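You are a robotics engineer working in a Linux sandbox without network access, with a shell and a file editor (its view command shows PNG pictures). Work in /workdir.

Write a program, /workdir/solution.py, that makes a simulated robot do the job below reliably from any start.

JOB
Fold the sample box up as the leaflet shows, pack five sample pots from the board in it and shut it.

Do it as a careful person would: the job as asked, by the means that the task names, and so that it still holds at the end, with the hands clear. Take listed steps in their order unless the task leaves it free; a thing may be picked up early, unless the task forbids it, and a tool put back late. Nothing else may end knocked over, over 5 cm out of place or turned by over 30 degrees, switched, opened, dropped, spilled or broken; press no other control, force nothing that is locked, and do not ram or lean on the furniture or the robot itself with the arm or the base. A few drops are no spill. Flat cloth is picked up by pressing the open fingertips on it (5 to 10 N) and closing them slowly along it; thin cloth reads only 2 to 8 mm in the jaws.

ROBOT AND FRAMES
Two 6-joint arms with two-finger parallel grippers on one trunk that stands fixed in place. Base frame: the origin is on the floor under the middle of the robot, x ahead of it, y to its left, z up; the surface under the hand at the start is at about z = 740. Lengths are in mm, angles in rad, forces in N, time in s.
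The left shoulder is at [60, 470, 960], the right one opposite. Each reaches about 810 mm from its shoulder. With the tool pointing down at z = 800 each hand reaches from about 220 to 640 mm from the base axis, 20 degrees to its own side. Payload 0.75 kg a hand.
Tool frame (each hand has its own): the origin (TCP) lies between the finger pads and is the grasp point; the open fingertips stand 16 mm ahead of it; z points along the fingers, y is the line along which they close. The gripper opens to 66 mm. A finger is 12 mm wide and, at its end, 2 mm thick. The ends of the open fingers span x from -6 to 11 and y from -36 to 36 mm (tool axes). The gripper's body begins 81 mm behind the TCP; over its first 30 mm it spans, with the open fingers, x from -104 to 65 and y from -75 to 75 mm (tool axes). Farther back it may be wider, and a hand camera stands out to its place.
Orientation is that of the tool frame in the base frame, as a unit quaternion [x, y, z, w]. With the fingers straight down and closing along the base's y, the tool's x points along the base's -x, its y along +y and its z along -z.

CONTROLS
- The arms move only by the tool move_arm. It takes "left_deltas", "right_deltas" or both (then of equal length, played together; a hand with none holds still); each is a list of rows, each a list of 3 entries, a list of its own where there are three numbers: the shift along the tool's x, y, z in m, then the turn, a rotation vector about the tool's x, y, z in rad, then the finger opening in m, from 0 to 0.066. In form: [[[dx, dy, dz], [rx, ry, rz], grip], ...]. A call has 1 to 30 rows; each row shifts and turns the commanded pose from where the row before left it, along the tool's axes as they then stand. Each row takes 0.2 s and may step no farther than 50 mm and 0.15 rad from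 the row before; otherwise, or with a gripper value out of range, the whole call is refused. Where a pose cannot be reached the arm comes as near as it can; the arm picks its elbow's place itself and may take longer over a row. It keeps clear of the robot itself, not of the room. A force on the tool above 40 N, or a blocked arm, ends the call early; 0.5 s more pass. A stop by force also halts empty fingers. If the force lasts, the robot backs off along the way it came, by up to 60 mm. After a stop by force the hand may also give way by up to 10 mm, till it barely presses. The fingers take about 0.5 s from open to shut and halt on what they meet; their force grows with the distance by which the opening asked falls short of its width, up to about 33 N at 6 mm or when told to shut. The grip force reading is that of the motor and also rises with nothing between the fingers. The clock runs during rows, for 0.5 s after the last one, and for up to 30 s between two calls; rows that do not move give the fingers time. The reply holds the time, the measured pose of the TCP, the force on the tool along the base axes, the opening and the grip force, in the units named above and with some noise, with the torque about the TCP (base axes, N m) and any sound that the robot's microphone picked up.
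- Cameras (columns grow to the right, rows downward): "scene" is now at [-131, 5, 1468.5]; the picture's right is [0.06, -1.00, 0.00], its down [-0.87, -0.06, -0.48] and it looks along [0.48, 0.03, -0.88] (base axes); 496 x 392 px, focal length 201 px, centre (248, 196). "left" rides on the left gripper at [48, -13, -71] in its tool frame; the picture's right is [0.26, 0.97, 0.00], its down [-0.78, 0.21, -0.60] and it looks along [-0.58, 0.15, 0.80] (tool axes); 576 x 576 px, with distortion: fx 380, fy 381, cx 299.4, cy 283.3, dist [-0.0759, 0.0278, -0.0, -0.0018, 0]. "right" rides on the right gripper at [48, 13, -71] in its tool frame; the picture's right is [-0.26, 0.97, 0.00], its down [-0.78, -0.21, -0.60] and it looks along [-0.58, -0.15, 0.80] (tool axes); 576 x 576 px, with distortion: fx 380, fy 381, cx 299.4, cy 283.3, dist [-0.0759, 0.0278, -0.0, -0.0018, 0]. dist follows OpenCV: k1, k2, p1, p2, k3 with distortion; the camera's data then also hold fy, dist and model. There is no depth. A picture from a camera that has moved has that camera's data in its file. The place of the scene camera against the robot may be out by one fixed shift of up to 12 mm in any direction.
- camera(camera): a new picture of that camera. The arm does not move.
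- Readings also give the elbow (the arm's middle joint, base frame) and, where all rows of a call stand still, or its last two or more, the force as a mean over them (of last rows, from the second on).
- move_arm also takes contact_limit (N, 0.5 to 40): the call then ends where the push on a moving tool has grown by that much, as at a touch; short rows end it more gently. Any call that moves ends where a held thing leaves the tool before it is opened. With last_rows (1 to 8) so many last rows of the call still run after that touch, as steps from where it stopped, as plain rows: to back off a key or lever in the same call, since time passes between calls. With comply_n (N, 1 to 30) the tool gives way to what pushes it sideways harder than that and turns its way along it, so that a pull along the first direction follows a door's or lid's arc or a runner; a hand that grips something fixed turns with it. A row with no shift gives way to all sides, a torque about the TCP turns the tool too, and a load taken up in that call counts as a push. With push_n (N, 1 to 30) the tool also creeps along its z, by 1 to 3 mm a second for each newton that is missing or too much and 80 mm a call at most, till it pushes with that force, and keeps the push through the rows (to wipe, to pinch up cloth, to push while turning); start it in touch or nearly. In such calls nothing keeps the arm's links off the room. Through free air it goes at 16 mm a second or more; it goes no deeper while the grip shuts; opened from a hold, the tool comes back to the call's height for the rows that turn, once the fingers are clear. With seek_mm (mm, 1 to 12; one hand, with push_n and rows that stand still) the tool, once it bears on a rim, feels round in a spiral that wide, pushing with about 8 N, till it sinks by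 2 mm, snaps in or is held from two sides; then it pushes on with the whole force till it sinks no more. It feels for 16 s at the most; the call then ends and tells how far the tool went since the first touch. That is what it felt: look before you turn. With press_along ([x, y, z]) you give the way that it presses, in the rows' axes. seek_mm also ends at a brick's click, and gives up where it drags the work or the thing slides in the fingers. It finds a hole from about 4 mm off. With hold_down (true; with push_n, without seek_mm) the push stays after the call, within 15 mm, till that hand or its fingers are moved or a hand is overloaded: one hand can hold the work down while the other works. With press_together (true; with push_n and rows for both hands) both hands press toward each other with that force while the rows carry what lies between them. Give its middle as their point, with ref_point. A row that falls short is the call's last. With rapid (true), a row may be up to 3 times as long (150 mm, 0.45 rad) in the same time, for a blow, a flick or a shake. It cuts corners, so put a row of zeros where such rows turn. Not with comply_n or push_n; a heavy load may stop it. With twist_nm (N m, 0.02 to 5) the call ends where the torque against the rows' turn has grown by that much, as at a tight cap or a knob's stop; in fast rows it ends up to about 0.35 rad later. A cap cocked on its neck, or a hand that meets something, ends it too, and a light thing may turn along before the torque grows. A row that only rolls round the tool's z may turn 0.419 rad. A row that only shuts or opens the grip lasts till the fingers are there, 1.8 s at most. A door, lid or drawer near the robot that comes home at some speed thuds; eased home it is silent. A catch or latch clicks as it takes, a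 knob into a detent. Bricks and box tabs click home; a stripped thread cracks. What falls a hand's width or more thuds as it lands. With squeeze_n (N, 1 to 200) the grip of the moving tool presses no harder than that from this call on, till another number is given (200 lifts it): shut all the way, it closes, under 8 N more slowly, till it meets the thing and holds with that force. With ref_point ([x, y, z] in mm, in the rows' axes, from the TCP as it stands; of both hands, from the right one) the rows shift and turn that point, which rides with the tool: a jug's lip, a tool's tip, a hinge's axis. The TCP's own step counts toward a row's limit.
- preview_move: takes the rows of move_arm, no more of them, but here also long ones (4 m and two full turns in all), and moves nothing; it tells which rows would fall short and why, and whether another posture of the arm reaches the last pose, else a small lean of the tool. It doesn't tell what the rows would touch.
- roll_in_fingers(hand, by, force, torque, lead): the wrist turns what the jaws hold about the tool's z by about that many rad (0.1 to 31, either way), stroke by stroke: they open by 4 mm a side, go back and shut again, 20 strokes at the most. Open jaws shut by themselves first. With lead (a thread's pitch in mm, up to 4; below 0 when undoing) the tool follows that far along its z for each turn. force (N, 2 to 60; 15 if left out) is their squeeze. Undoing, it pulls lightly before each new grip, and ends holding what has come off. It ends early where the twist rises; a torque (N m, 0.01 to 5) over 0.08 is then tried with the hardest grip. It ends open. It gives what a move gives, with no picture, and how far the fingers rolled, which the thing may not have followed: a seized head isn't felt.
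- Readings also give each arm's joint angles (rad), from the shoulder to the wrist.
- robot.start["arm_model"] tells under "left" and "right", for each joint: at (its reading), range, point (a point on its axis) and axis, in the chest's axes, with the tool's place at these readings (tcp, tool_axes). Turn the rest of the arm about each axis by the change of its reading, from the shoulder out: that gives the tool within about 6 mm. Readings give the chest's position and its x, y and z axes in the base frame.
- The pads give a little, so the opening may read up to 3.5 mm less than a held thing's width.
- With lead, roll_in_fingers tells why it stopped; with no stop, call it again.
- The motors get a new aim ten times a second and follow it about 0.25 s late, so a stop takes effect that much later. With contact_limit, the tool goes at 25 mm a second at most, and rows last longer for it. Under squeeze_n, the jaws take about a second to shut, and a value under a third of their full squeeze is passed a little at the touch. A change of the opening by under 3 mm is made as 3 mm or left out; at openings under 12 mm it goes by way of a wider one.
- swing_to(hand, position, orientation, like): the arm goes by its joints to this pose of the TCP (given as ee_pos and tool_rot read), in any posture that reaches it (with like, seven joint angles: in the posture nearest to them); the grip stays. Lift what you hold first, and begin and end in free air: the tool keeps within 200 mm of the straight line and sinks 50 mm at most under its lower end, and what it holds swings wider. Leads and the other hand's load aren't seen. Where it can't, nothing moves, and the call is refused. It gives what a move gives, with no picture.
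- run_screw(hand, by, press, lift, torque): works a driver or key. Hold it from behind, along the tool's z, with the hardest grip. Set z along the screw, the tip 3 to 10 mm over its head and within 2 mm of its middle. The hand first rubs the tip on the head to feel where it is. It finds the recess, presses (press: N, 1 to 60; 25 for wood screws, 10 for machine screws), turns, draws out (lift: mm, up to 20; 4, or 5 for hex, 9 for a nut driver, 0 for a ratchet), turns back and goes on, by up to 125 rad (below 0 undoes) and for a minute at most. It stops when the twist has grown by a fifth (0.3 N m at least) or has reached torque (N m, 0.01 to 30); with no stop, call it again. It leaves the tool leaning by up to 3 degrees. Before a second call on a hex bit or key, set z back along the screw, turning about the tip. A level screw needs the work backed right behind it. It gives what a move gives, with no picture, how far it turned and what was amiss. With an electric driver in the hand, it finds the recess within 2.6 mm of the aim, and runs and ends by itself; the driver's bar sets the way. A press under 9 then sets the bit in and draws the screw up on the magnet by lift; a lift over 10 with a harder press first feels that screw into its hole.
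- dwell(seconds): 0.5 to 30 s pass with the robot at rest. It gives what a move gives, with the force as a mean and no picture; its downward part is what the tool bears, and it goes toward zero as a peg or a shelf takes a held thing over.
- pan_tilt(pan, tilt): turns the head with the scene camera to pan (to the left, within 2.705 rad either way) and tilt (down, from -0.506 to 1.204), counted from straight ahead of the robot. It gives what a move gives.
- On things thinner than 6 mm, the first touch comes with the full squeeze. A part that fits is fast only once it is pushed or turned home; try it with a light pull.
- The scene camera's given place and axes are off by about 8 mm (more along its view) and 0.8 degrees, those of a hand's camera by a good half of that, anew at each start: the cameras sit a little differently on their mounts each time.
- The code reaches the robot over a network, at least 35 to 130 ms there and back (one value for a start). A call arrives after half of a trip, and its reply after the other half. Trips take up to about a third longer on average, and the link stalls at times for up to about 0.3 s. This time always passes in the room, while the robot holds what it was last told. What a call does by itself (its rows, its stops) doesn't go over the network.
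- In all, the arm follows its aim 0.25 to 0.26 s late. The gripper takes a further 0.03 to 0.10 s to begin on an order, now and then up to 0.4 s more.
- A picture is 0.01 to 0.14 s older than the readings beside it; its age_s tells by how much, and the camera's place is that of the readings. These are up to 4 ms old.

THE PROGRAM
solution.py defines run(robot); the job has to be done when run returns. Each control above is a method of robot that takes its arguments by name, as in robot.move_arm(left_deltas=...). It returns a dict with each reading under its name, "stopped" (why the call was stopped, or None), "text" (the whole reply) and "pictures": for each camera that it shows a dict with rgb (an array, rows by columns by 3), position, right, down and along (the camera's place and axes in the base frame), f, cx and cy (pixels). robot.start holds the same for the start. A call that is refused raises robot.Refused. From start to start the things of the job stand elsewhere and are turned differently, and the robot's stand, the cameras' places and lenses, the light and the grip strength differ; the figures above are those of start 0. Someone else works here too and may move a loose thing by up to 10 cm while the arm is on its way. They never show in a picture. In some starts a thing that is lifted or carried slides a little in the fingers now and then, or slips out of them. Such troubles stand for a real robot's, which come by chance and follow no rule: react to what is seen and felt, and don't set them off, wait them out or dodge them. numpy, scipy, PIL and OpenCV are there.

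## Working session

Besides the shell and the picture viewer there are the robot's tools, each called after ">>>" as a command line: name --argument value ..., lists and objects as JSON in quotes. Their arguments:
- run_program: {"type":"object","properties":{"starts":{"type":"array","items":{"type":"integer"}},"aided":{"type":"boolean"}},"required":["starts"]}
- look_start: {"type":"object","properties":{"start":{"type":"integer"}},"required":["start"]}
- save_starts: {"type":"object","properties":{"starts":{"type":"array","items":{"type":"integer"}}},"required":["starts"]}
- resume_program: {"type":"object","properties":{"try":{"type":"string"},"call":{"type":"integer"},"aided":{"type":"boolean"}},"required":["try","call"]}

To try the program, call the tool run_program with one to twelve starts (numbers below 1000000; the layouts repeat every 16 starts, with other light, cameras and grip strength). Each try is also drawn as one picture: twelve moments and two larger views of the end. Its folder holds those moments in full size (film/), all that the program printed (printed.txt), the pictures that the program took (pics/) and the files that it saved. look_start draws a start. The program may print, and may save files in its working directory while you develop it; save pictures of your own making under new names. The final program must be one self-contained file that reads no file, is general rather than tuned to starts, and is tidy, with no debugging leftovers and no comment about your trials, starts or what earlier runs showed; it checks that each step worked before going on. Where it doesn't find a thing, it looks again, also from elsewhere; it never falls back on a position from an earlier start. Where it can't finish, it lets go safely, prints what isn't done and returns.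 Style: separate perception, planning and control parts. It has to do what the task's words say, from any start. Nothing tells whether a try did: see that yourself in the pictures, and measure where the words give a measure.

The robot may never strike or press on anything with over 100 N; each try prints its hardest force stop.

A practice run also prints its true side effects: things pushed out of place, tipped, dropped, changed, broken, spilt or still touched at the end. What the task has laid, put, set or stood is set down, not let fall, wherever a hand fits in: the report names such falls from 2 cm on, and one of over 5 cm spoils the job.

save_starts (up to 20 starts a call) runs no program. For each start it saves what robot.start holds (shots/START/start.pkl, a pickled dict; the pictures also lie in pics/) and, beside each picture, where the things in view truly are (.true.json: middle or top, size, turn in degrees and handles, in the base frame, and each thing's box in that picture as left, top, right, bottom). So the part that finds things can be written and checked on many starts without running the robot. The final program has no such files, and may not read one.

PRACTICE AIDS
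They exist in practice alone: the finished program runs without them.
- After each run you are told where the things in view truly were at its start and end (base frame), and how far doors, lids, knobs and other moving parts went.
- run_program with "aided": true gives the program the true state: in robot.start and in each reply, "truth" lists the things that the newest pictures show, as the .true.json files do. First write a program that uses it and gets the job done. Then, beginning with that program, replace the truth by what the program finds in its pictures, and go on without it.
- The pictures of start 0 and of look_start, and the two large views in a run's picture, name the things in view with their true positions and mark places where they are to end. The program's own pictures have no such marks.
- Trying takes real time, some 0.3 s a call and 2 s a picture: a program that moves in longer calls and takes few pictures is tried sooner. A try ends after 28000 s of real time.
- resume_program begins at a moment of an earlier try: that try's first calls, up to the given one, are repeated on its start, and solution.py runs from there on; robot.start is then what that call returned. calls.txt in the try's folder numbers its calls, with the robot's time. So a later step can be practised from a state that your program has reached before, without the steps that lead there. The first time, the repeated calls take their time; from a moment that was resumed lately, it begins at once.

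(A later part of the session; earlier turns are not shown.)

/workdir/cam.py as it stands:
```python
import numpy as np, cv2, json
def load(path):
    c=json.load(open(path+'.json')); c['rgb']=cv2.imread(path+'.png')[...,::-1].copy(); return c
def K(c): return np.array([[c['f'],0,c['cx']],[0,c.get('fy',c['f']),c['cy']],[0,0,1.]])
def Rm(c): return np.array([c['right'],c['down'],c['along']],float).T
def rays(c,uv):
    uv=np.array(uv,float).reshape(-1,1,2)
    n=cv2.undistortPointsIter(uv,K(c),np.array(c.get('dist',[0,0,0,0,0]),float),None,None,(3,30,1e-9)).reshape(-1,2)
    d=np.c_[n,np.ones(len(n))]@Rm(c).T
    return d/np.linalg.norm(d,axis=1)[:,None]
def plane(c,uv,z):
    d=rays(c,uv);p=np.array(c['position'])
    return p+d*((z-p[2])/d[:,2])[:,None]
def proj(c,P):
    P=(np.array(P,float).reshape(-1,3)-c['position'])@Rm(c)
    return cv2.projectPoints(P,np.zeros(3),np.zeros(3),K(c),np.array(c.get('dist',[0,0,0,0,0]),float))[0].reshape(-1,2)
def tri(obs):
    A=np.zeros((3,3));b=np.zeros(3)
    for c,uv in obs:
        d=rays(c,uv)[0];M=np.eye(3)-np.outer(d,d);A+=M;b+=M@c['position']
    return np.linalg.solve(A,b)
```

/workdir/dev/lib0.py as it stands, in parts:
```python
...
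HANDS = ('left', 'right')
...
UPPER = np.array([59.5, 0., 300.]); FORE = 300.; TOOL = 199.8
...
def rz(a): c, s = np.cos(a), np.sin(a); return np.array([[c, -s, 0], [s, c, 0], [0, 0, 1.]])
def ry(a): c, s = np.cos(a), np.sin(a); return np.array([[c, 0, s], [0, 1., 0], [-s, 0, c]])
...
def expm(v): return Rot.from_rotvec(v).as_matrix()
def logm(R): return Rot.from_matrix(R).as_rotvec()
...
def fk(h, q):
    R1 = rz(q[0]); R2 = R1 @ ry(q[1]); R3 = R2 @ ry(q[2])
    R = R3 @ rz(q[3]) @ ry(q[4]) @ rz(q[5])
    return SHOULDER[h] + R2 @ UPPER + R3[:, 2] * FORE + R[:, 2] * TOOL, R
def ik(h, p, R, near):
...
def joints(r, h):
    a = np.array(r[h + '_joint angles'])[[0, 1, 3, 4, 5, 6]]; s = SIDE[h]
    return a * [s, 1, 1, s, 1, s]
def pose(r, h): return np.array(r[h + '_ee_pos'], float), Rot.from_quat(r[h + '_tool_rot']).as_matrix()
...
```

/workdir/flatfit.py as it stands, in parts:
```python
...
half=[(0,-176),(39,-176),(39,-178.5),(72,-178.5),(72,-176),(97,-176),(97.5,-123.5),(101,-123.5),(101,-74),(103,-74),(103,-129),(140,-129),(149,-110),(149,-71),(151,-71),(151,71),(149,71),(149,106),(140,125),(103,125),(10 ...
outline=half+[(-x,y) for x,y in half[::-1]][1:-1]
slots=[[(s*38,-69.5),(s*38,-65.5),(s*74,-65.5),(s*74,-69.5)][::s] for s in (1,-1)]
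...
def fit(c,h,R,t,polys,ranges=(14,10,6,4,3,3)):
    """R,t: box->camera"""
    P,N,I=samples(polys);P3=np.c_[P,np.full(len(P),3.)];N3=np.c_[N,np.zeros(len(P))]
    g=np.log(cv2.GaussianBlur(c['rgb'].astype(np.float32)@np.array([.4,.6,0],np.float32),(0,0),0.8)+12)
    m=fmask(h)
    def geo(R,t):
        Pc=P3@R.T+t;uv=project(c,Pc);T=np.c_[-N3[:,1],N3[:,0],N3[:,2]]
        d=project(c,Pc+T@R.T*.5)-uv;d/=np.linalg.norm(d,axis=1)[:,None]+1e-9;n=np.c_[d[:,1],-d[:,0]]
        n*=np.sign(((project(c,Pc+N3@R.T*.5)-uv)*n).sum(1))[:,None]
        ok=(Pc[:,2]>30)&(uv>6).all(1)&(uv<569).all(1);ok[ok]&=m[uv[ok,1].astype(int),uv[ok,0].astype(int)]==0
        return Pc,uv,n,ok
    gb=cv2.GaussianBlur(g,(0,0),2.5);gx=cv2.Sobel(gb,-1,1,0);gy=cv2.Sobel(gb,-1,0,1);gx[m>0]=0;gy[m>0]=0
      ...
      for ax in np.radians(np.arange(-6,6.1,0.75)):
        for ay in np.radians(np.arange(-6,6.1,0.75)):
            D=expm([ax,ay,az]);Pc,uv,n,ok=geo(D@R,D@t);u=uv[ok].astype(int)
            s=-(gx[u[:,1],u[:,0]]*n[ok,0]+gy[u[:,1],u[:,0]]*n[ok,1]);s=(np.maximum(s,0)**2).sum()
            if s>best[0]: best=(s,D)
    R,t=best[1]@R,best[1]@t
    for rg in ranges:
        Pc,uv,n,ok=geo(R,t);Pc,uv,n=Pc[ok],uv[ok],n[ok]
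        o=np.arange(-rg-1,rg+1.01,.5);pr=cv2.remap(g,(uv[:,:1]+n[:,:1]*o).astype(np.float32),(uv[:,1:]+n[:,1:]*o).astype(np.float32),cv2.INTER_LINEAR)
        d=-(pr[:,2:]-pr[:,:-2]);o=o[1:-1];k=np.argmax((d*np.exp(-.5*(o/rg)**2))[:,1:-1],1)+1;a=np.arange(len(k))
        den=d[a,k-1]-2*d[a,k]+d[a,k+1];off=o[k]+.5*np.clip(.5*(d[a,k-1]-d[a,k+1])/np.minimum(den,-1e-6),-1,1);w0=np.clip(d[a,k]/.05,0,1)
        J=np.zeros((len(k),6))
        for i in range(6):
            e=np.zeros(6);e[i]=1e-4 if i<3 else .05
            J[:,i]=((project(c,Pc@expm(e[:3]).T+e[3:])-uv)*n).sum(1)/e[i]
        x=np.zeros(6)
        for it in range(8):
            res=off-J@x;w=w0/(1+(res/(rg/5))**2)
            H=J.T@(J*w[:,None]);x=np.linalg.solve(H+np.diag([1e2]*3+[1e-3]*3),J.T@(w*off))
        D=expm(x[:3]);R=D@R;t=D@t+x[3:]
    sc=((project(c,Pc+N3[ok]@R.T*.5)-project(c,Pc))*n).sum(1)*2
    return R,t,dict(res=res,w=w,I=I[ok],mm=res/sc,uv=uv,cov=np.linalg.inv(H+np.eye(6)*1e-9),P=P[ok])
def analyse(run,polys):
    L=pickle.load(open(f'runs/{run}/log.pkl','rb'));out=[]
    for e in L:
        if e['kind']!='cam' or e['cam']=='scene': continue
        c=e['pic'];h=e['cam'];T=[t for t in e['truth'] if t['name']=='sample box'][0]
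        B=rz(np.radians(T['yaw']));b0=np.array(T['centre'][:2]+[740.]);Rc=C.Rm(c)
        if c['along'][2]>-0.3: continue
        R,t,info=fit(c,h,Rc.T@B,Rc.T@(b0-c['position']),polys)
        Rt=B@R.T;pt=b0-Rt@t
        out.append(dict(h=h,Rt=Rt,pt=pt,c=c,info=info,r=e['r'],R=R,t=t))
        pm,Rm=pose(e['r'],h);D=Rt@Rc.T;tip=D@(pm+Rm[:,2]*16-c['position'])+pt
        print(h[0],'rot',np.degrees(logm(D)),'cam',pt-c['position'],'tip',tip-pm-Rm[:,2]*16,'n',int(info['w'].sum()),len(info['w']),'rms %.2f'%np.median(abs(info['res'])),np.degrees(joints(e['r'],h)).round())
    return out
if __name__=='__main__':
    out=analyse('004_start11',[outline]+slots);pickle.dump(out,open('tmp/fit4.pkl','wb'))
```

```bash
cd /workdir; python3 - <<'EOF'
s=open('flatfit.py').read()
a=s.index('half=[');b=s.index('outline=')
s=s[:a]+"half=[(0,-176),(39,-176),(39,-178.5),(72,-178.5),(72,-176),(97,-176),(98.5,-123.5),(101.3,-123.5),(101.3,-72),(103.5,-72),(103.5,-129.5),(139,-129.5),(149,-110),(149,-71),(151,-71),(151,71),(149,71),(149,107.5),(138.5,127.5),(103.5,127.5),(103.5,72),(101.3,72),(101.3,123.3),(97,123.3),(97,130),(106,134),(115,141.5),(125,154),(136,175),(136,239.5),(97,254),(97,260.5),(91,260.5),(79.5,300),(0,300)]\n"+s[b:]
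s=s.replace("P=P[ok])","P=P[ok],face=-(Pc*(N3[ok]@R.T)).sum(1)/np.abs(Pc@R[:,2]),sc=sc)")
s=s.replace("out=analyse('004_start11',[outline]+slots);pickle.dump(out,open('tmp/fit4.pkl','wb'))","out=analyse(sys.argv[1],[outline]+slots);pickle.dump(out,open('tmp/fit'+sys.argv[1][:3]+'.pkl','wb'))")
open('flatfit.py','w').write(s)
EOF
python3 flatfit.py 011_start10; cat > edgeres.py <<'EOF'
from flatfit import *
out=sum([pickle.load(open(f,'rb')) for f in sys.argv[1:]],[])
I,mm,face,sc,w=[np.concatenate([o['info'][k] for o in out]) for k in ('I','mm','face','sc','w')]
allp=[(a,b) for p in [outline]+slots for a,b in zip(p,p[1:]+p[:1])]
n=len(outline)
for k,(a,b) in enumerate(allp):
    if (k<n and k>=len(half)-1) or k>=n+4: continue
    m=(I==k)|(I==(n-1-k if k<n else -1))
    if m.sum()<5: continue
    s=''
    for lo,hi in((-9,-0.05),(-0.05,.3),(.3,.7),(.7,9)):
        mk=m&(face>lo)&(face<=hi)&(sc>.8);s+=' %5.2f(%4d)'%(np.median(mm[mk]) if mk.any() else 0,mk.sum())
    print(a,b,s)
EOF
python3 edgeres.py tmp/fit011.pkl
```

```text
l rot [0.8 2.6 3.3] cam [6.9 4.9 4.4] tip [0.9 6.5 4.6] n 151 299 rms 0.64 [-45.  20.  87.  -9. 101. -38.]
l rot [0.4 2.1 3.1] cam [4.7 9.1 2.3] tip [-0.4  9.9  2.5] n 177 290 rms 0.35 [-45.  22.  87. -10. 101. -38.]
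l rot [0.7 2.8 3.4] cam [7.6 5.4 4.6] tip [1.3 6.7 4.8] n 152 300 rms 0.64 [-45.  20.  87. -10. 101. -38.]
l rot [1.1 3.8 2.6] cam [ 7.2 -1.1  2.6] tip [ 0.9 -0.5  4.5] n 129 213 rms 0.47 [-22.  32.  79. -25. 105. -26.]
l rot [0.9 3.7 2.5] cam [6.8 0.3 2.6] tip [0.6 0.6 4.4] n 136 228 rms 0.46 [-22.  32.  78. -25. 105. -27.]
l rot [1.3 3.9 2.5] cam [ 7.7 -1.9  2.5] tip [ 1.1 -1.   4.6] n 116 186 rms 0.42 [-22.  33.  79. -24. 106. -26.]
l rot [-0.   2.9  3.7] cam [3.5 9.7 0.7] tip [-1.   9.9  0.5] n 157 273 rms 0.46 [-38.  33.  70.  -4. 101.  11.]
l rot [0.  2.8 3.7] cam [3.3 9.6 0.8] tip [-1.1  9.8  0.6] n 160 268 rms 0.44 [-38.  34.  69.  -3. 101.  11.]
l rot [0.1 2.7 3.8] cam [2.4 8.3 0.3] tip [-1.7  9.  -0.1] n 142 224 rms 0.37 [-38.  32.  69.  -3. 101.  11.]
l rot [-0.4  2.7  3.9] cam [-0.9  5.2 -4.4] tip [-1.4  6.9 -5.7] n 162 254 rms 0.37 [-41.  -3. 137.  -3.  40.  30.]
l rot [-0.4  2.7  4. ] cam [-1.   4.8 -4.7] tip [-1.6  6.5 -5.9] n 162 249 rms 0.37 [-41.  -3. 138.  -3.  39.  31.]
l rot [-0.4  2.8  3.9] cam [-0.5  5.3 -4.1] tip [-1.   7.2 -5.5] n 159 254 rms 0.38 [-41.  -4. 137.  -2.  39.  31.]
l rot [0.7 2.7 3.5] cam [3.2 0.5 1. ] tip [-2.3  2.5  0.6] n 128 233 rms 0.48 [-49.  18.  90. -17.  76. -65.]
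l rot [0.9 2.9 3.5] cam [ 4.5 -0.6  0.8] tip [-1.3  1.8  0.4] n 121 241 rms 0.54 [-50.  18.  89. -17.  77. -65.]
l rot [0.6 3.2 3.9] cam [7.8 0.9 3.2] tip [1.  2.6 2.8] n 137 226 rms 0.37 [-49.  20.  89. -18.  76. -65.]
l rot [-0.2  1.9  4.8] cam [12.6  5.5 -2.4] tip [ 5.5  8.3 -3.8] n 105 135 rms 0.21 [ -57.   27.   85.   14.   68. -109.]
l rot [0.2 2.6 4.3] cam [ 0.7  8.6 -3.2] tip [-0.3  6.7 -2. ] n 148 240 rms 0.35 [-29.  12. 117.   1.  52. 108.]
l rot [1.3 1.9 4.1] cam [1.8 7.1 1.8] tip [-0.2  9.2  1.5] n 121 200 rms 0.38 [-55.  30.  81.   7.  88.  40.]
l rot [-0.   3.3  4.2] cam [8.6 3.3 3.2] tip [1.4 4.8 1.9] n 102 164 rms 0.41 [-46.  16.  99.  -9.  74. -57.]
l rot [0.1 1.3 4.8] cam [ 3.1 11.8 -2.1] tip [ 2.5 13.  -2.4] n 155 307 rms 0.62 [-61.  16.  96.  23.  76.  53.]
l rot [0.7 1.8 3.4] cam [2.7 2.  0.9] tip [-1.9  4.   0.9] n 129 224 rms 0.45 [-53.  45.  56. -14.  85. -76.]
l rot [0.8 3.2 3.2] cam [7.3 3.2 1.2] tip [0.6 3.5 2.6] n 109 149 rms 0.28 [-35.  44.  63. -22.  95. -62.]
l rot [0.2 2.9 3.8] cam [9.5 3.8 0.2] tip [ 2.4  4.6 -0.1] n 126 165 rms 0.24 [-49.  20. 101. -11.  62. -87.]
l rot [0.6 0.1 4.7] cam [-4.6  9.  -0.4] tip [-3.7 11.9 -0.6] n 124 201 rms 0.43 [-67.  33.  75.  14.  90.  21.]
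r rot [0.1 0.2 3.3] cam [ 0.2 10.1  1.8] tip [-3.7 10.1  2. ] n 145 225 rms 0.39 [ 52.  38.  74.   6.  62. -56.]
r rot [0.2 0.1 3.3] cam [ 0.1 10.   1.5] tip [-3.7 10.   1.7] n 146 224 rms 0.39 [ 52.  40.  73.   7.  62. -56.]
r rot [0.1 0.2 3.3] cam [ 0.1 10.1  1.8] tip [-3.8 10.   1.9] n 148 225 rms 0.37 [ 52.  38.  74.   6.  62. -56.]
r rot [-0.   2.8  3.8] cam [ 5.   7.8 -8.5] tip [-1.7  7.7 -8.5] n 176 305 rms 0.48 [ 64.  47.  41. -15.  98. -57.]
r rot [0.  2.8 3.8] cam [ 4.3  7.4 -8.7] tip [-2.2  7.3 -8.7] n 165 304 rms 0.49 [ 64.  49.  43. -16.  97. -57.]
r rot [-0.1  2.7  3.8] cam [ 4.7  7.8 -8.4] tip [-1.9  7.7 -8.4] n 176 307 rms 0.49 [ 64.  47.  42. -15.  97. -57.]
r rot [0.6 2.5 3.5] cam [ 2.5  8.2 -8.4] tip [-3.4  8.3 -7.5] n 182 332 rms 0.48 [ 61.  34.  68.  -9.  87. -61.]
r rot [0.6 2.5 3.5] cam [ 2.3  8.  -8. ] tip [-3.6  8.1 -7.1] n 182 324 rms 0.45 [ 61.  34.  68.  -9.  88. -61.]
r rot [0.5 2.5 3.6] cam [ 2.9  8.  -8.2] tip [-3.2  8.  -7.4] n 195 347 rms 0.47 [ 61.  32.  68.  -9.  87. -62.]
r rot [0.4 2.6 3.8] cam [ 3.2  8.3 -8.2] tip [-3.3  8.4 -7.5] n 131 229 rms 0.40 [ 68.  41.  66.  -8.  80. -50.]
r rot [0.5 2.6 3.7] cam [ 2.6  8.1 -8.2] tip [-3.9  8.2 -7.5] n 126 220 rms 0.39 [ 68.  43.  65.  -8.  81. -49.]
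r rot [0.5 2.6 3.8] cam [ 3.3  8.1 -8.4] tip [-3.2  8.2 -7.6] n 131 227 rms 0.40 [ 68.  41.  66.  -8.  80. -49.]
r rot [0.3 1.  3.5] cam [ 0.5 11.  -2.4] tip [-4.1 11.1 -2. ] n 144 235 rms 0.42 [ 57.  44.  54.   0.  83. -50.]
r rot [0.3 1.  3.4] cam [-0.2 10.8 -1.9] tip [-4.6 10.8 -1.5] n 144 237 rms 0.42 [ 57.  46.  53.   1.  83. -50.]
r rot [0.3 1.1 3.4] cam [ 0.5 10.8 -2.6] tip [-4.1 11.  -2.2] n 143 236 rms 0.42 [ 57.  44.  54.   0.  83. -50.]
r rot [0.8 1.2 4. ] cam [ 7.2  7.8 -3.8] tip [ 1.5  9.4 -3.1] n 138 223 rms 0.39 [ 62.  47.  52.   3.  78. -30.]
r rot [0.9 1.8 3.7] cam [ 4.5  8.  -7.1] tip [-0.4 10.3 -7.1] n 120 227 rms 0.55 [ 61.  47.  56.  -5.  89. -24.]
r rot [1.4 1.9 3.8] cam [ 6.2  5.8 -8.3] tip [ 1.6  8.9 -8.1] n 130 252 rms 0.54 [ 63.  52.  41.  -1. 105. -14.]
r rot [1.3 1.4 3.9] cam [ 0.1  6.8 -5.4] tip [-5.1  5.8 -3.3] n 108 137 rms 0.25 [ 58.  49.  55.   8.  76. -84.]
r rot [1.4 0.6 3.8] cam [-6.6  7.  -4. ] tip [-9.9  5.3 -2.5] n 197 306 rms 0.41 [  40.   55.   35.    9.   95. -116.]
r rot [-0.4  0.4  3.4] cam [4.5 7.6 0.4] tip [ 2.1  9.8 -0.2] n 110 182 rms 0.41 [67. 52. 48. -3. 76. 22.]
r rot [0.  2.7 3.6] cam [ 3.   6.1 -9.3] tip [-3.1  6.3 -9.5] n 143 238 rms 0.40 [ 65.  54.  41. -19.  93. -56.]
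r rot [0.8 1.5 3.7] cam [-0.7 10.  -6.7] tip [-5.7  9.4 -5.4] n 214 341 rms 0.35 [ 47.  31.  77.   0.  73. -86.]
r rot [1.2 1.  3.9] cam [-0.7  9.5 -5.4] tip [-5.8  9.  -3.8] n 184 288 rms 0.37 [ 47.  56.  32.   8.  92. -80.]
(0, -176) (39, -176)   0.02( 244) -0.03(  72)  0.00(   0)  0.00(   0)
(39, -178.5) (72, -178.5)   0.42( 162)  0.37(  32)  0.00(   0)  0.00(   0)
(72, -176) (97, -176)   0.02(  84) -0.06(  47)  0.00(   0)  0.00(   0)
(97, -176) (98.5, -123.5)  -0.18( 233)  0.21(  52)  0.48(  26)  0.68(  10)
(101.3, -123.5) (101.3, -72)   1.06( 419)  1.23( 106)  2.07(  24)  1.80(  12)
(103.5, -72) (103.5, -129.5)  -0.76(  84) -1.27( 237) -0.67( 140) -0.64( 162)
(103.5, -129.5) (139, -129.5)   0.58(  96)  0.48( 112)  0.00(   0)  0.00(   0)
(139, -129.5) (149, -110)   0.08(  97)  0.00(   0)  0.06(  10)  0.00(   0)
(149, -110) (149, -71)  -0.24( 288) -0.07(  17) -0.08(   9)  0.00(   0)
(151, -71) (151, 71)  -0.18(1402) -0.10(  80) -0.26(  35)  0.00(   0)
(149, 71) (149, 107.5)  -0.64( 336) -1.20(  35) -0.23(   8)  0.00(   0)
(149, 107.5) (138.5, 127.5)  -0.23( 136)  0.00(   0) -0.19(  15)  0.00(   0)
(138.5, 127.5) (103.5, 127.5)   1.04( 189)  1.42( 120)  0.00(   0) -0.17(   8)
(103.5, 127.5) (103.5, 72)   0.04(  52) -0.15( 120) -0.05( 262) -0.11( 202)
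(101.3, 72) (101.3, 123.3)  -0.05( 549)  0.00(   0) -0.06(  36)  0.77(  12)
(97, 123.3) (97, 130)  -0.04(  43)  0.00(   0)  0.09(   3)  1.33(   1)
(97, 130) (106, 134)   1.09(  28)  0.01(  27)  0.73(  30)  1.95(  24)
(106, 134) (115, 141.5)   1.23(  35)  0.99(  42)  1.71(  28)  2.50(   3)
(115, 141.5) (125, 154)   0.77(  97)  0.87(  88)  2.01(  24)  0.00(   0)
(125, 154) (136, 175)   0.65( 177)  1.32(  54) -0.05(  15)  0.00(   0)
(136, 175) (136, 239.5)   0.45( 380)  0.30(  14)  0.19(  32)  0.00(   0)
(136, 239.5) (97, 254)  -0.40( 137)  0.00(   0)  0.00(   0)  0.00(   0)
(97, 254) (97, 260.5)  -0.95(  22)  0.00(   0)  0.00(   0)  0.00(   0)
(97, 260.5) (91, 260.5)   0.13(  14)  0.00(   0)  0.00(   0)  0.00(   0)
(91, 260.5) (79.5, 300)  -0.20( 188)  0.00(   0)  0.00(   0)  0.00(   0)
(79.5, 300) (0, 300)   0.11( 294)  0.00(   0)  0.00(   0)  0.00(   0)
(38, -65.5) (74, -65.5)  -0.29(  31) -0.31( 117) -0.20( 100)  0.00(   0)
(74, -69.5) (38, -69.5)  -0.07( 220)  0.25(   9)  0.55(  18)  1.17(   4)
```

```bash
cd /workdir; python3 - <<'EOF'
s=open('flatfit.py').read()
a=s.index('half=[');b=s.index('outline=')
s=s[:a]+"half=[(0,-175.6),(39,-175.6),(39,-178.4),(72,-178.4),(72,-175.6),(96.7,-175.6),(98.5,-123.5),(102.4,-123.5),(102.4,-72),(104.2,-72),(104.2,-129.8),(139,-129.8),(148.7,-110),(148.7,-71),(150.8,-71),(150.8,71),(148.5,71),(148.5,108.5),(138.5,128.6),(103.5,128.6),(103.5,72),(101.3,72),(101.3,123.3),(97,123.3),(97,129),(106.5,133),(115.8,140.7),(125.7,153.5),(136.4,174.6),(136.4,239),(96.5,253.8),(96.5,260.6),(90.8,260.6),(79.3,300),(0,300)]\n"+s[b:]
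s=s.replace("g=np.log(cv2.GaussianBlur(c['rgb'].astype(np.float32)@np.array([.4,.6,0],np.float32),(0,0),0.8)+12)","g0=cv2.GaussianBlur(c['rgb'].astype(np.float32)@np.array([.4,.6,0],np.float32),(0,0),0.8)+12;g=np.log(g0)")
s=s.replace("pr=cv2.remap(g,","pr=cv2.remap(g0,").replace("d=-(pr[:,2:]-pr[:,:-2]);","pr/=pr.mean(1)[:,None];d=-(pr[:,2:]-pr[:,:-2]);")
s=s.replace("w0=np.clip(d[a,k]/.05,0,1)","w0=np.clip(d[a,k]/.05,0,1)*np.where(-(Pc*(N3[ok]@R.T)).sum(1)/np.abs(Pc@R[:,2])>0.1,0.2,1)")
s=s.replace("        print(h[0],'rot'","        if 0:print(h[0],'rot'")
open('flatfit.py','w').write(s)
EOF
python3 flatfit.py 011_start10 & python3 flatfit.py 004_start11; wait; cat > errfit.py <<'EOF'
from flatfit import *
from scipy.optimize import least_squares
np.set_printoptions(precision=2,suppress=True,linewidth=200)
def grav(h,q):
    R1=rz(q[0]);R2=R1@ry(q[1]);R3=R2@ry(q[2]);R4=R3@rz(q[3]);R5=R4@ry(q[4]);R6=R5@rz(q[5])
    sh=np.zeros(3);el=R2@UPPER;w=el+R3[:,2]*FORE
    ms=[(0.8,el*.75,1),(0.35,el+R3[:,2]*105,2),(0.42,el+R3[:,2]*250,3),(0.12,w+R5[:,2]*46,4),(0.75,w+R6@[-10,0,110],5)]
    ax=[R1[:,2],R1[:,1],R1[:,1],R3[:,2],R4[:,1],R5[:,2]];at=[sh,sh,el,w,w,w]
    return np.array([sum(m*9.81*np.cross((c-at[j])/1000,[0,0,-1])@ax[j] for m,c,k in ms if k>=j) for j in range(6)])
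def run(f,use):
    out=pickle.load(open(f,'rb'))
    for h in HANDS:
        O=[o for o in out if o['h']==h]
        Q=[ik(h,*pose(o['r'],h),joints(o['r'],h)) for o in O];G=[grav(h,q) for q in Q]
        mounts=[]
        for o in O:
            p,R=pose(o['r'],h);mounts.append((R.T@(o['c']['position']-p),R.T@C.Rm(o['c'])))
        mp=np.mean([m[0] for m in mounts],0);mR=Rot.from_matrix([m[1] for m in mounts]).mean().as_matrix()
        W=[np.linalg.cholesky(np.linalg.inv(o['info']['cov']*4+np.diag([1e-7]*3+[.02]*3))).T for o in O]
        def errs(x):
            E=[]
            for o,q,g in zip(O,Q,G):
                p,R=fk(h,q+np.radians(x[:6])+np.radians(x[6:12])*g)
                p=p+x[18:21];D=expm(np.radians(x[21:24]));p=D@(p-[330,110,740])+[330,110,740];R=D@R
                pc=p+R@(mp+x[12:15]);Rc=R@expm(np.radians(x[15:18]))@mR
                tip=R.T@(p+R[:,2]*16-pc);tipc=Rc.T@(p+R[:,2]*16-pc)
                E.append((np.r_[logm(o['Rt'].T@Rc),o['Rt'].T@(pc-o['pt'])],o['Rt']@tipc+o['pt']-p-R[:,2]*16))
            return E
        sig=np.r_[[3]*6,[1]*6,[3]*3,[.4]*3,[use['t']]*3,[use['r']]*3]*1.;sig[6:12]*=use['g']
        def res(x): return np.r_[np.concatenate([w@e[0] for w,e in zip(W,errs(x))]),x/sig]
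        s=least_squares(res,np.zeros(24),loss='soft_l1');x=s.x;E=errs(x)
        print(h,use,'cost %.0f'%s.cost,'off',x[:6],'flex',x[6:12],'mount',x[12:18],'world',x[18:])
        print('   tip rms',np.sqrt(np.mean([e[1]**2 for e in E],0)),'rot rms',np.degrees(np.sqrt(np.mean([e[0][:3]**2 for e in E],0))))
if __name__=='__main__':
  for f in sys.argv[1:]:
    for use in (dict(g=1e-3,t=.5,r=.3),dict(g=1,t=.5,r=.3),dict(g=1,t=20,r=3)): run(f,use)
EOF
python3 errfit.py tmp/fit011.pkl tmp/fit004.pkl
```

```text
left {'g': 0.001, 't': 0.5, 'r': 0.3} cost 102 off [ 1.09  0.   -0.24 -1.2   2.26 -3.06] flex [-0.  0.  0. -0.  0.  0.] mount [ 1.46 -1.63  4.39  0.27  0.04 -0.02] world [ 1.72 -1.88  1.2  -0.66  0.25 -0.49]
   tip rms [1.31 1.39 1.13] rot rms [0.31 0.34 0.15]
right {'g': 0.001, 't': 0.5, 'r': 0.3} cost 92 off [-0.29  0.31 -0.28  0.84  0.11 -3.95] flex [ 0.  0.  0. -0.  0.  0.] mount [-9.73 -0.54  2.34 -0.19 -0.33 -0.05] world [ 0.27  0.73  0.16 -0.05 -0.01  0.19]
   tip rms [1.19 1.27 1.86] rot rms [0.37 0.22 0.13]
left {'g': 1, 't': 0.5, 'r': 0.3} cost 98 off [ 1.08 -0.37 -0.28 -1.16  2.26 -3.07] flex [ 0.    0.02  0.05 -0.08  0.06  0.05] mount [ 1.45 -1.69  4.33  0.28  0.05 -0.02] world [ 1.8  -2.07  0.14 -0.6   0.36 -0.48]
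   tip rms [1.28 1.42 1.07] rot rms [0.31 0.35 0.15]
right {'g': 1, 't': 0.5, 'r': 0.3} cost 80 off [-0.34  0.04  0.21  0.92  0.02 -4.11] flex [-0.    0.03 -0.13 -0.27  0.75  0.05] mount [-9.74 -0.83  2.88 -0.26 -0.35 -0.04] world [-0.01 -0.07  0.11 -0.22 -0.12  0.1 ]
   tip rms [1.16 1.29 1.83] rot rms [0.37 0.23 0.13]
left {'g': 1, 't': 20, 'r': 3} cost 87 off [ 0.62 -0.15 -0.28 -1.16  2.19 -3.1 ] flex [-0.    0.02  0.07  0.19  0.16  0.2 ] mount [ 1.37 -1.75  4.71  0.28  0.09 -0.02] world [ 5.39 -0.66  2.67 -0.77  0.22 -0.06]
   tip rms [1.3  1.44 1.04] rot rms [0.31 0.34 0.16]
right {'g': 1, 't': 20, 'r': 3} cost 79 off [-0.27  0.91 -0.16  0.91 -0.17 -4.14] flex [-0.    0.   -0.07 -0.03  0.88  0.04] mount [-10.03  -0.91   3.92  -0.29  -0.3   -0.04] world [ 1.12 -0.02  7.31  0.12 -0.28 -0.01]
   tip rms [1.17 1.3  1.81] rot rms [0.37 0.24 0.14]
left {'g': 0.001, 't': 0.5, 'r': 0.3} cost 98 off [-0.34 -0.82  0.89 -1.69 -3.07  0.87] flex [ 0.  0.  0. -0. -0.  0.] mount [ 7.7   1.05 -2.72  0.02 -0.03 -0.01] world [-2.79  2.57  0.76  0.1   0.21  0.71]
   tip rms [1.11 1.22 1.27] rot rms [0.35 0.46 0.19]
right {'g': 0.001, 't': 0.5, 'r': 0.3} cost 51 off [ 0.1  -0.1  -0.28 -0.03  0.32  0.22] flex [-0.  0.  0.  0. -0. -0.] mount [ 0.58 -4.68 -2.74  0.56  0.12  0.04] world [-0.08 -0.1   0.04  0.18  0.37 -0.12]
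   tip rms [1.46 0.78 1.51] rot rms [0.3  0.23 0.17]
left {'g': 1, 't': 0.5, 'r': 0.3} cost 81 off [-0.52 -1.87  0.66 -1.42 -3.33  0.63] flex [0.   0.07 0.26 0.78 0.02 0.01] mount [ 9.31  0.41 -2.22  0.02 -0.09 -0.01] world [-0.48  0.36  0.16  0.    0.55  0.75]
   tip rms [1.1  1.41 1.35] rot rms [0.35 0.56 0.18]
right {'g': 1, 't': 0.5, 'r': 0.3} cost 50 off [ 0.11 -0.11 -0.5  -0.    0.34  0.23] flex [-0.   -0.01  0.08  0.25 -0.36 -0.03] mount [ 0.55 -4.82 -2.74  0.58  0.08  0.04] world [-0.01  0.05  0.    0.17  0.37 -0.12]
   tip rms [1.49 0.77 1.5 ] rot rms [0.3  0.23 0.16]
left {'g': 1, 't': 20, 'r': 3} cost 71 off [-0.16  0.11 -0.35 -1.38 -3.61  0.65] flex [ 0.   -0.03  0.33  0.69  0.27  0.01] mount [ 8.34 -0.33  0.3  -0.15 -0.06  0.01] world [-5.42  1.53  8.73 -0.23  0.56  0.43]
   tip rms [1.04 1.26 1.28] rot rms [0.29 0.53 0.16]
right {'g': 1, 't': 20, 'r': 3} cost 49 off [ 0.08  0.1  -0.52 -0.05  0.31  0.24] flex [-0.   -0.01  0.09  0.3  -0.37 -0.03] mount [ 0.52 -4.79 -2.8   0.61  0.1   0.04] world [-0.32  0.83  2.08  0.34  0.36 -0.08]
   tip rms [1.49 0.77 1.54] rot rms [0.3  0.23 0.16]
```

```bash
cd /workdir; ls; ls dev runs; cat dev/lib0.py; cat mk.sh
```

```text
cam.py
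dev
edgeres.py
errfit.py
flatfit.py
geo_truth.py
ident.py
ident2.py
kin0.py
mk.sh
mont.py
mosaic.py
pics
rect.py
runs
shots
solution.py
start0
tmp
dev:
e1.py
e2.py
e3.py
e4.py
lib0.py

runs:
002_start0
003_start0
004_start11
005_start11
006_start11
007_start11
008_start11
009_start11
010_start11
011_start10
import numpy as np, pickle, cv2
from scipy.spatial.transform import Rotation as Rot
np.set_printoptions(precision=1, suppress=True, linewidth=170)
HANDS = ('left', 'right')
SIDE = {'left': -1.0, 'right': 1.0}
SHOULDER = {'left': np.array([60., 470., 960.]), 'right': np.array([60., -470., 960.])}
UPPER = np.array([59.5, 0., 300.]); FORE = 300.; TOOL = 199.8
LIM = np.array([[-3.054, 3.054], [-1.815, 1.2217], [0.035, 3.107], [-3.054, 3.054], [-1.833, 2.199], [-3.054, 3.054]])
CAM_P = {'left': np.array([48., -13., -71.]), 'right': np.array([48., 13., -71.])}
CAM_A = {'left': np.array([-0.58, 0.15, 0.80]), 'right': np.array([-0.58, -0.15, 0.80])}
def unit(v):
    v = np.asarray(v, float); return v / np.linalg.norm(v)
def rz(a): c, s = np.cos(a), np.sin(a); return np.array([[c, -s, 0], [s, c, 0], [0, 0, 1.]])
def ry(a): c, s = np.cos(a), np.sin(a); return np.array([[c, 0, s], [0, 1., 0], [-s, 0, c]])
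def rx(a): c, s = np.cos(a), np.sin(a); return np.array([[1., 0, 0], [0, c, -s], [0, s, c]])
def expm(v): return Rot.from_rotvec(v).as_matrix()
def logm(R): return Rot.from_matrix(R).as_rotvec()
def wrap(a): return (a + np.pi) % (2 * np.pi) - np.pi
def fk(h, q):
    R1 = rz(q[0]); R2 = R1 @ ry(q[1]); R3 = R2 @ ry(q[2])
    R = R3 @ rz(q[3]) @ ry(q[4]) @ rz(q[5])
    return SHOULDER[h] + R2 @ UPPER + R3[:, 2] * FORE + R[:, 2] * TOOL, R
def ik(h, p, R, near):
    w = p - R[:, 2] * TOOL - SHOULDER[h]
    q1 = np.arctan2(w[1], w[0]); r = np.hypot(w[0], w[1]); d = np.hypot(r, w[2]); L = np.linalg.norm(UPPER)
    c = (d * d - L * L - FORE * FORE) / (2 * L * FORE)
    if abs(c) > 1: return None
    bend = np.arccos(c); off = np.arctan2(UPPER[0], UPPER[2])
    q2 = np.arctan2(r, w[2]) - np.arctan2(FORE * np.sin(bend), L + FORE * c) - off
    q3 = bend + off
    W = (rz(q1) @ ry(q2 + q3)).T @ R
    q5 = np.arccos(np.clip(W[2, 2], -1, 1)); q4 = np.arctan2(W[1, 2], W[0, 2]); q6 = np.arctan2(W[2, 1], -W[2, 0])
    sols = [np.array([q1, q2, q3, q4, q5, q6]), np.array([q1, q2, q3, wrap(q4 + np.pi), -q5, wrap(q6 + np.pi)])]
    return min(sols, key=lambda q: np.abs(q - near).sum())
def joints(r, h):
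    a = np.array(r[h + '_joint angles'])[[0, 1, 3, 4, 5, 6]]; s = SIDE[h]
    return a * [s, 1, 1, s, 1, s]
def pose(r, h): return np.array(r[h + '_ee_pos'], float), Rot.from_quat(r[h + '_tool_rot']).as_matrix()
def tool(yaw=0., pitch=0., roll=0.):
    """heading yaw, fingers leaning forward by pitch, rolled about the fingers"""
    d = np.radians
    return rz(d(yaw)) @ ry(np.pi - d(pitch)) @ rz(d(roll))
KP = np.array([60., 270., 200., 20., 80., 20.])
def jac(h, q):
    R1 = rz(q[0]); R2 = R1 @ ry(q[1]); R3 = R2 @ ry(q[2]); R4 = R3 @ rz(q[3]); R5 = R4 @ ry(q[4])
    el = SHOULDER[h] + R2 @ UPPER; w = el + R3[:, 2] * FORE; tip = w + R5[:, 2] * (TOOL + 16)
    ax = [R1[:, 2], R1[:, 1], R1[:, 1], R3[:, 2], R4[:, 1], R5[:, 2]]; at = [SHOULDER[h], SHOULDER[h], el, w, w, w]
    return np.array([np.cross(a, tip - o) for a, o in zip(ax, at)]).T
def pressed(h, p, R, F, near):
    q = ik(h, p, R, near)
    return fk(h, q + jac(h, q).T @ np.array(F, float) / 1000 / KP)
class Bot:
    def __init__(s, robot):
        s.robot = robot; s.r = robot.start; s.log = []
        s.cmd = {h: pose(s.r, h) for h in HANDS}
        s.grip = {h: 66. if s.r[h + '_finger_gap'] > 60 else (0. if s.r[h + '_finger_gap'] < 1 else s.r[h + '_finger_gap']) for h in HANDS}
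        s.truth = {}; s.note(s.r)
    def note(s, r):
        for t in r.get('truth', []) or []: s.truth[t['name'].replace('sample box', '').strip() or 'box'] = t
    def angles(s):
        return {k: t['now'] for k, t in s.truth.items() if 'now' in t and abs(t['now']) > 0.5}
    def box(s):
        t = s.truth['box']; return np.array(t['centre'], float), t['yaw']
    def rows(s, h, path):
        p0, R0 = s.cmd[h]; out = []
        for p, R, g in path:
            out.append([list(R0.T @ (p - p0) / 1000), list(logm(R0.T @ R)), float(g) / 1000]); p0, R0 = p, R
        return out
    def play(s, paths, **kw):
        n = max(len(v) for v in paths.values())
        paths = {h: v + [v[-1]] * (n - len(v)) for h, v in paths.items()}
        for i in range(0, n, 30):
            part = {h: v[i:i + 30] for h, v in paths.items()}
            r = s.robot.move_arm(**{h + '_deltas': s.rows(h, v) for h, v in part.items()}, **kw)
            for h, v in part.items(): s.cmd[h] = v[-1][:2]; s.grip[h] = v[-1][2]
            s.r = r; s.note(r)
            s.log.append(dict(kind='move', paths=part, kw=kw, r={k: v for k, v in r.items() if k != 'pictures'}))
            if r['stopped']:
                print('STOP', r['stopped'][:150])
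                for h in HANDS: s.cmd[h] = pose(r, h)
                break
        return r
    def line(s, h, p, R=None, g=None, step=30., ang=0.12, start=None):
        p0, R0 = start[:2] if start else s.cmd[h]
        p = np.array(p, float); R = R0 if R is None else R; g = (start[2] if start else s.grip[h]) if g is None else g
        rv = logm(R0.T @ R)
        n = int(max(1, np.ceil(np.linalg.norm(p - p0) / step), np.ceil(np.linalg.norm(rv) / ang)))
        return [(p0 + (p - p0) * (i / n), R0 @ expm(rv * i / n), g) for i in range(1, n + 1)]
    def qcmd(s, h): return ik(h, *s.cmd[h], joints(s.r, h))
    def best(s, h, p, R):
        q = ik(h, p, R, np.array([0, 0, 0, 0, 2., 0]))
        if q[4] < 0: q = np.array([q[0], q[1], q[2], wrap(q[3] + np.pi), -q[4], wrap(q[5] + np.pi)])
        assert (q > LIM[:, 0]).all() and (q < LIM[:, 1]).all(), q
        return q
    def jline(s, h, q, g=None, q0=None):
        q0 = s.qcmd(h) if q0 is None else q0; g = s.grip[h] if g is None else g
        n = 1
        while True:
            path = [(*fk(h, q0 + (q - q0) * i / n), g) for i in range(n + 1)]
            if all(np.linalg.norm(a[0] - b[0]) < 35 and np.linalg.norm(logm(a[1].T @ b[1])) < 0.14 for a, b in zip(path, path[1:])) and np.abs(q - q0).max() / n < 0.16: return path[1:]
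            n += 1
    def swing(s, h, p, R, g=None): return s.jline(h, s.best(h, p, R), g)
    def go(s, h, p, R=None, g=None, step=30., **kw):
        return s.play({h: s.line(h, p, R, g, step)}, **kw)
    def sync(s, h, p, R):
        r = s.robot.swing_to(hand=h, position=[float(v) for v in p], orientation=[float(v) for v in Rot.from_matrix(R).as_quat()])
        s.r = r; s.cmd[h] = (np.array(p, float), R); return r
    def settle(s, h, p, R=None, n=3, gain=0.8):
        R = s.cmd[h][1] if R is None else R
        for i in range(n):
            pm, Rm = pose(s.r, h)
            if np.linalg.norm(pm - p) < 1.2: break
            s.go(h, s.cmd[h][0] + gain * (p - pm))
    def touch(s, h, step=1.5, fz=4.5, most=30):
        for i in range(int(most / step)):
            z0 = s.r[h + '_ee_pos'][2]
            s.go(h, s.cmd[h][0] - [0, 0, step])
            dz = z0 - s.r[h + '_ee_pos'][2]
            if s.r[h + '_ft_force'][2] > fz and dz < 0.6 * step: return True
    def cam(s, c):
        r = s.robot.camera(camera=c); s.note(r)
        pic = r['pictures'][c]
        s.log.append(dict(kind='cam', cam=c, pic=pic, r={k: v for k, v in s.r.items() if k != 'pictures'}, truth=r.get('truth')))
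        return pic
    def show(s, tag=''):
        r = s.r
        print(tag, *[f"| {h[0]} {s.tipbox(h)} e {np.array(r[h+'_ee_pos'])-s.cmd[h][0]} F {np.array(r[h+'_ft_force'])}" for h in HANDS], s.angles())
    def tipbox(s, h):
        p, R = pose(s.r, h); c, y = s.box(); c[2] = 740
        return rz(np.radians(y)).T @ (p + R[:, 2] * 16 - c)
    def save(s): pickle.dump(s.log, open('log.pkl', 'wb'))
#!/bin/bash
cd /workdir/dev; cat "$@" > ../solution.py
```

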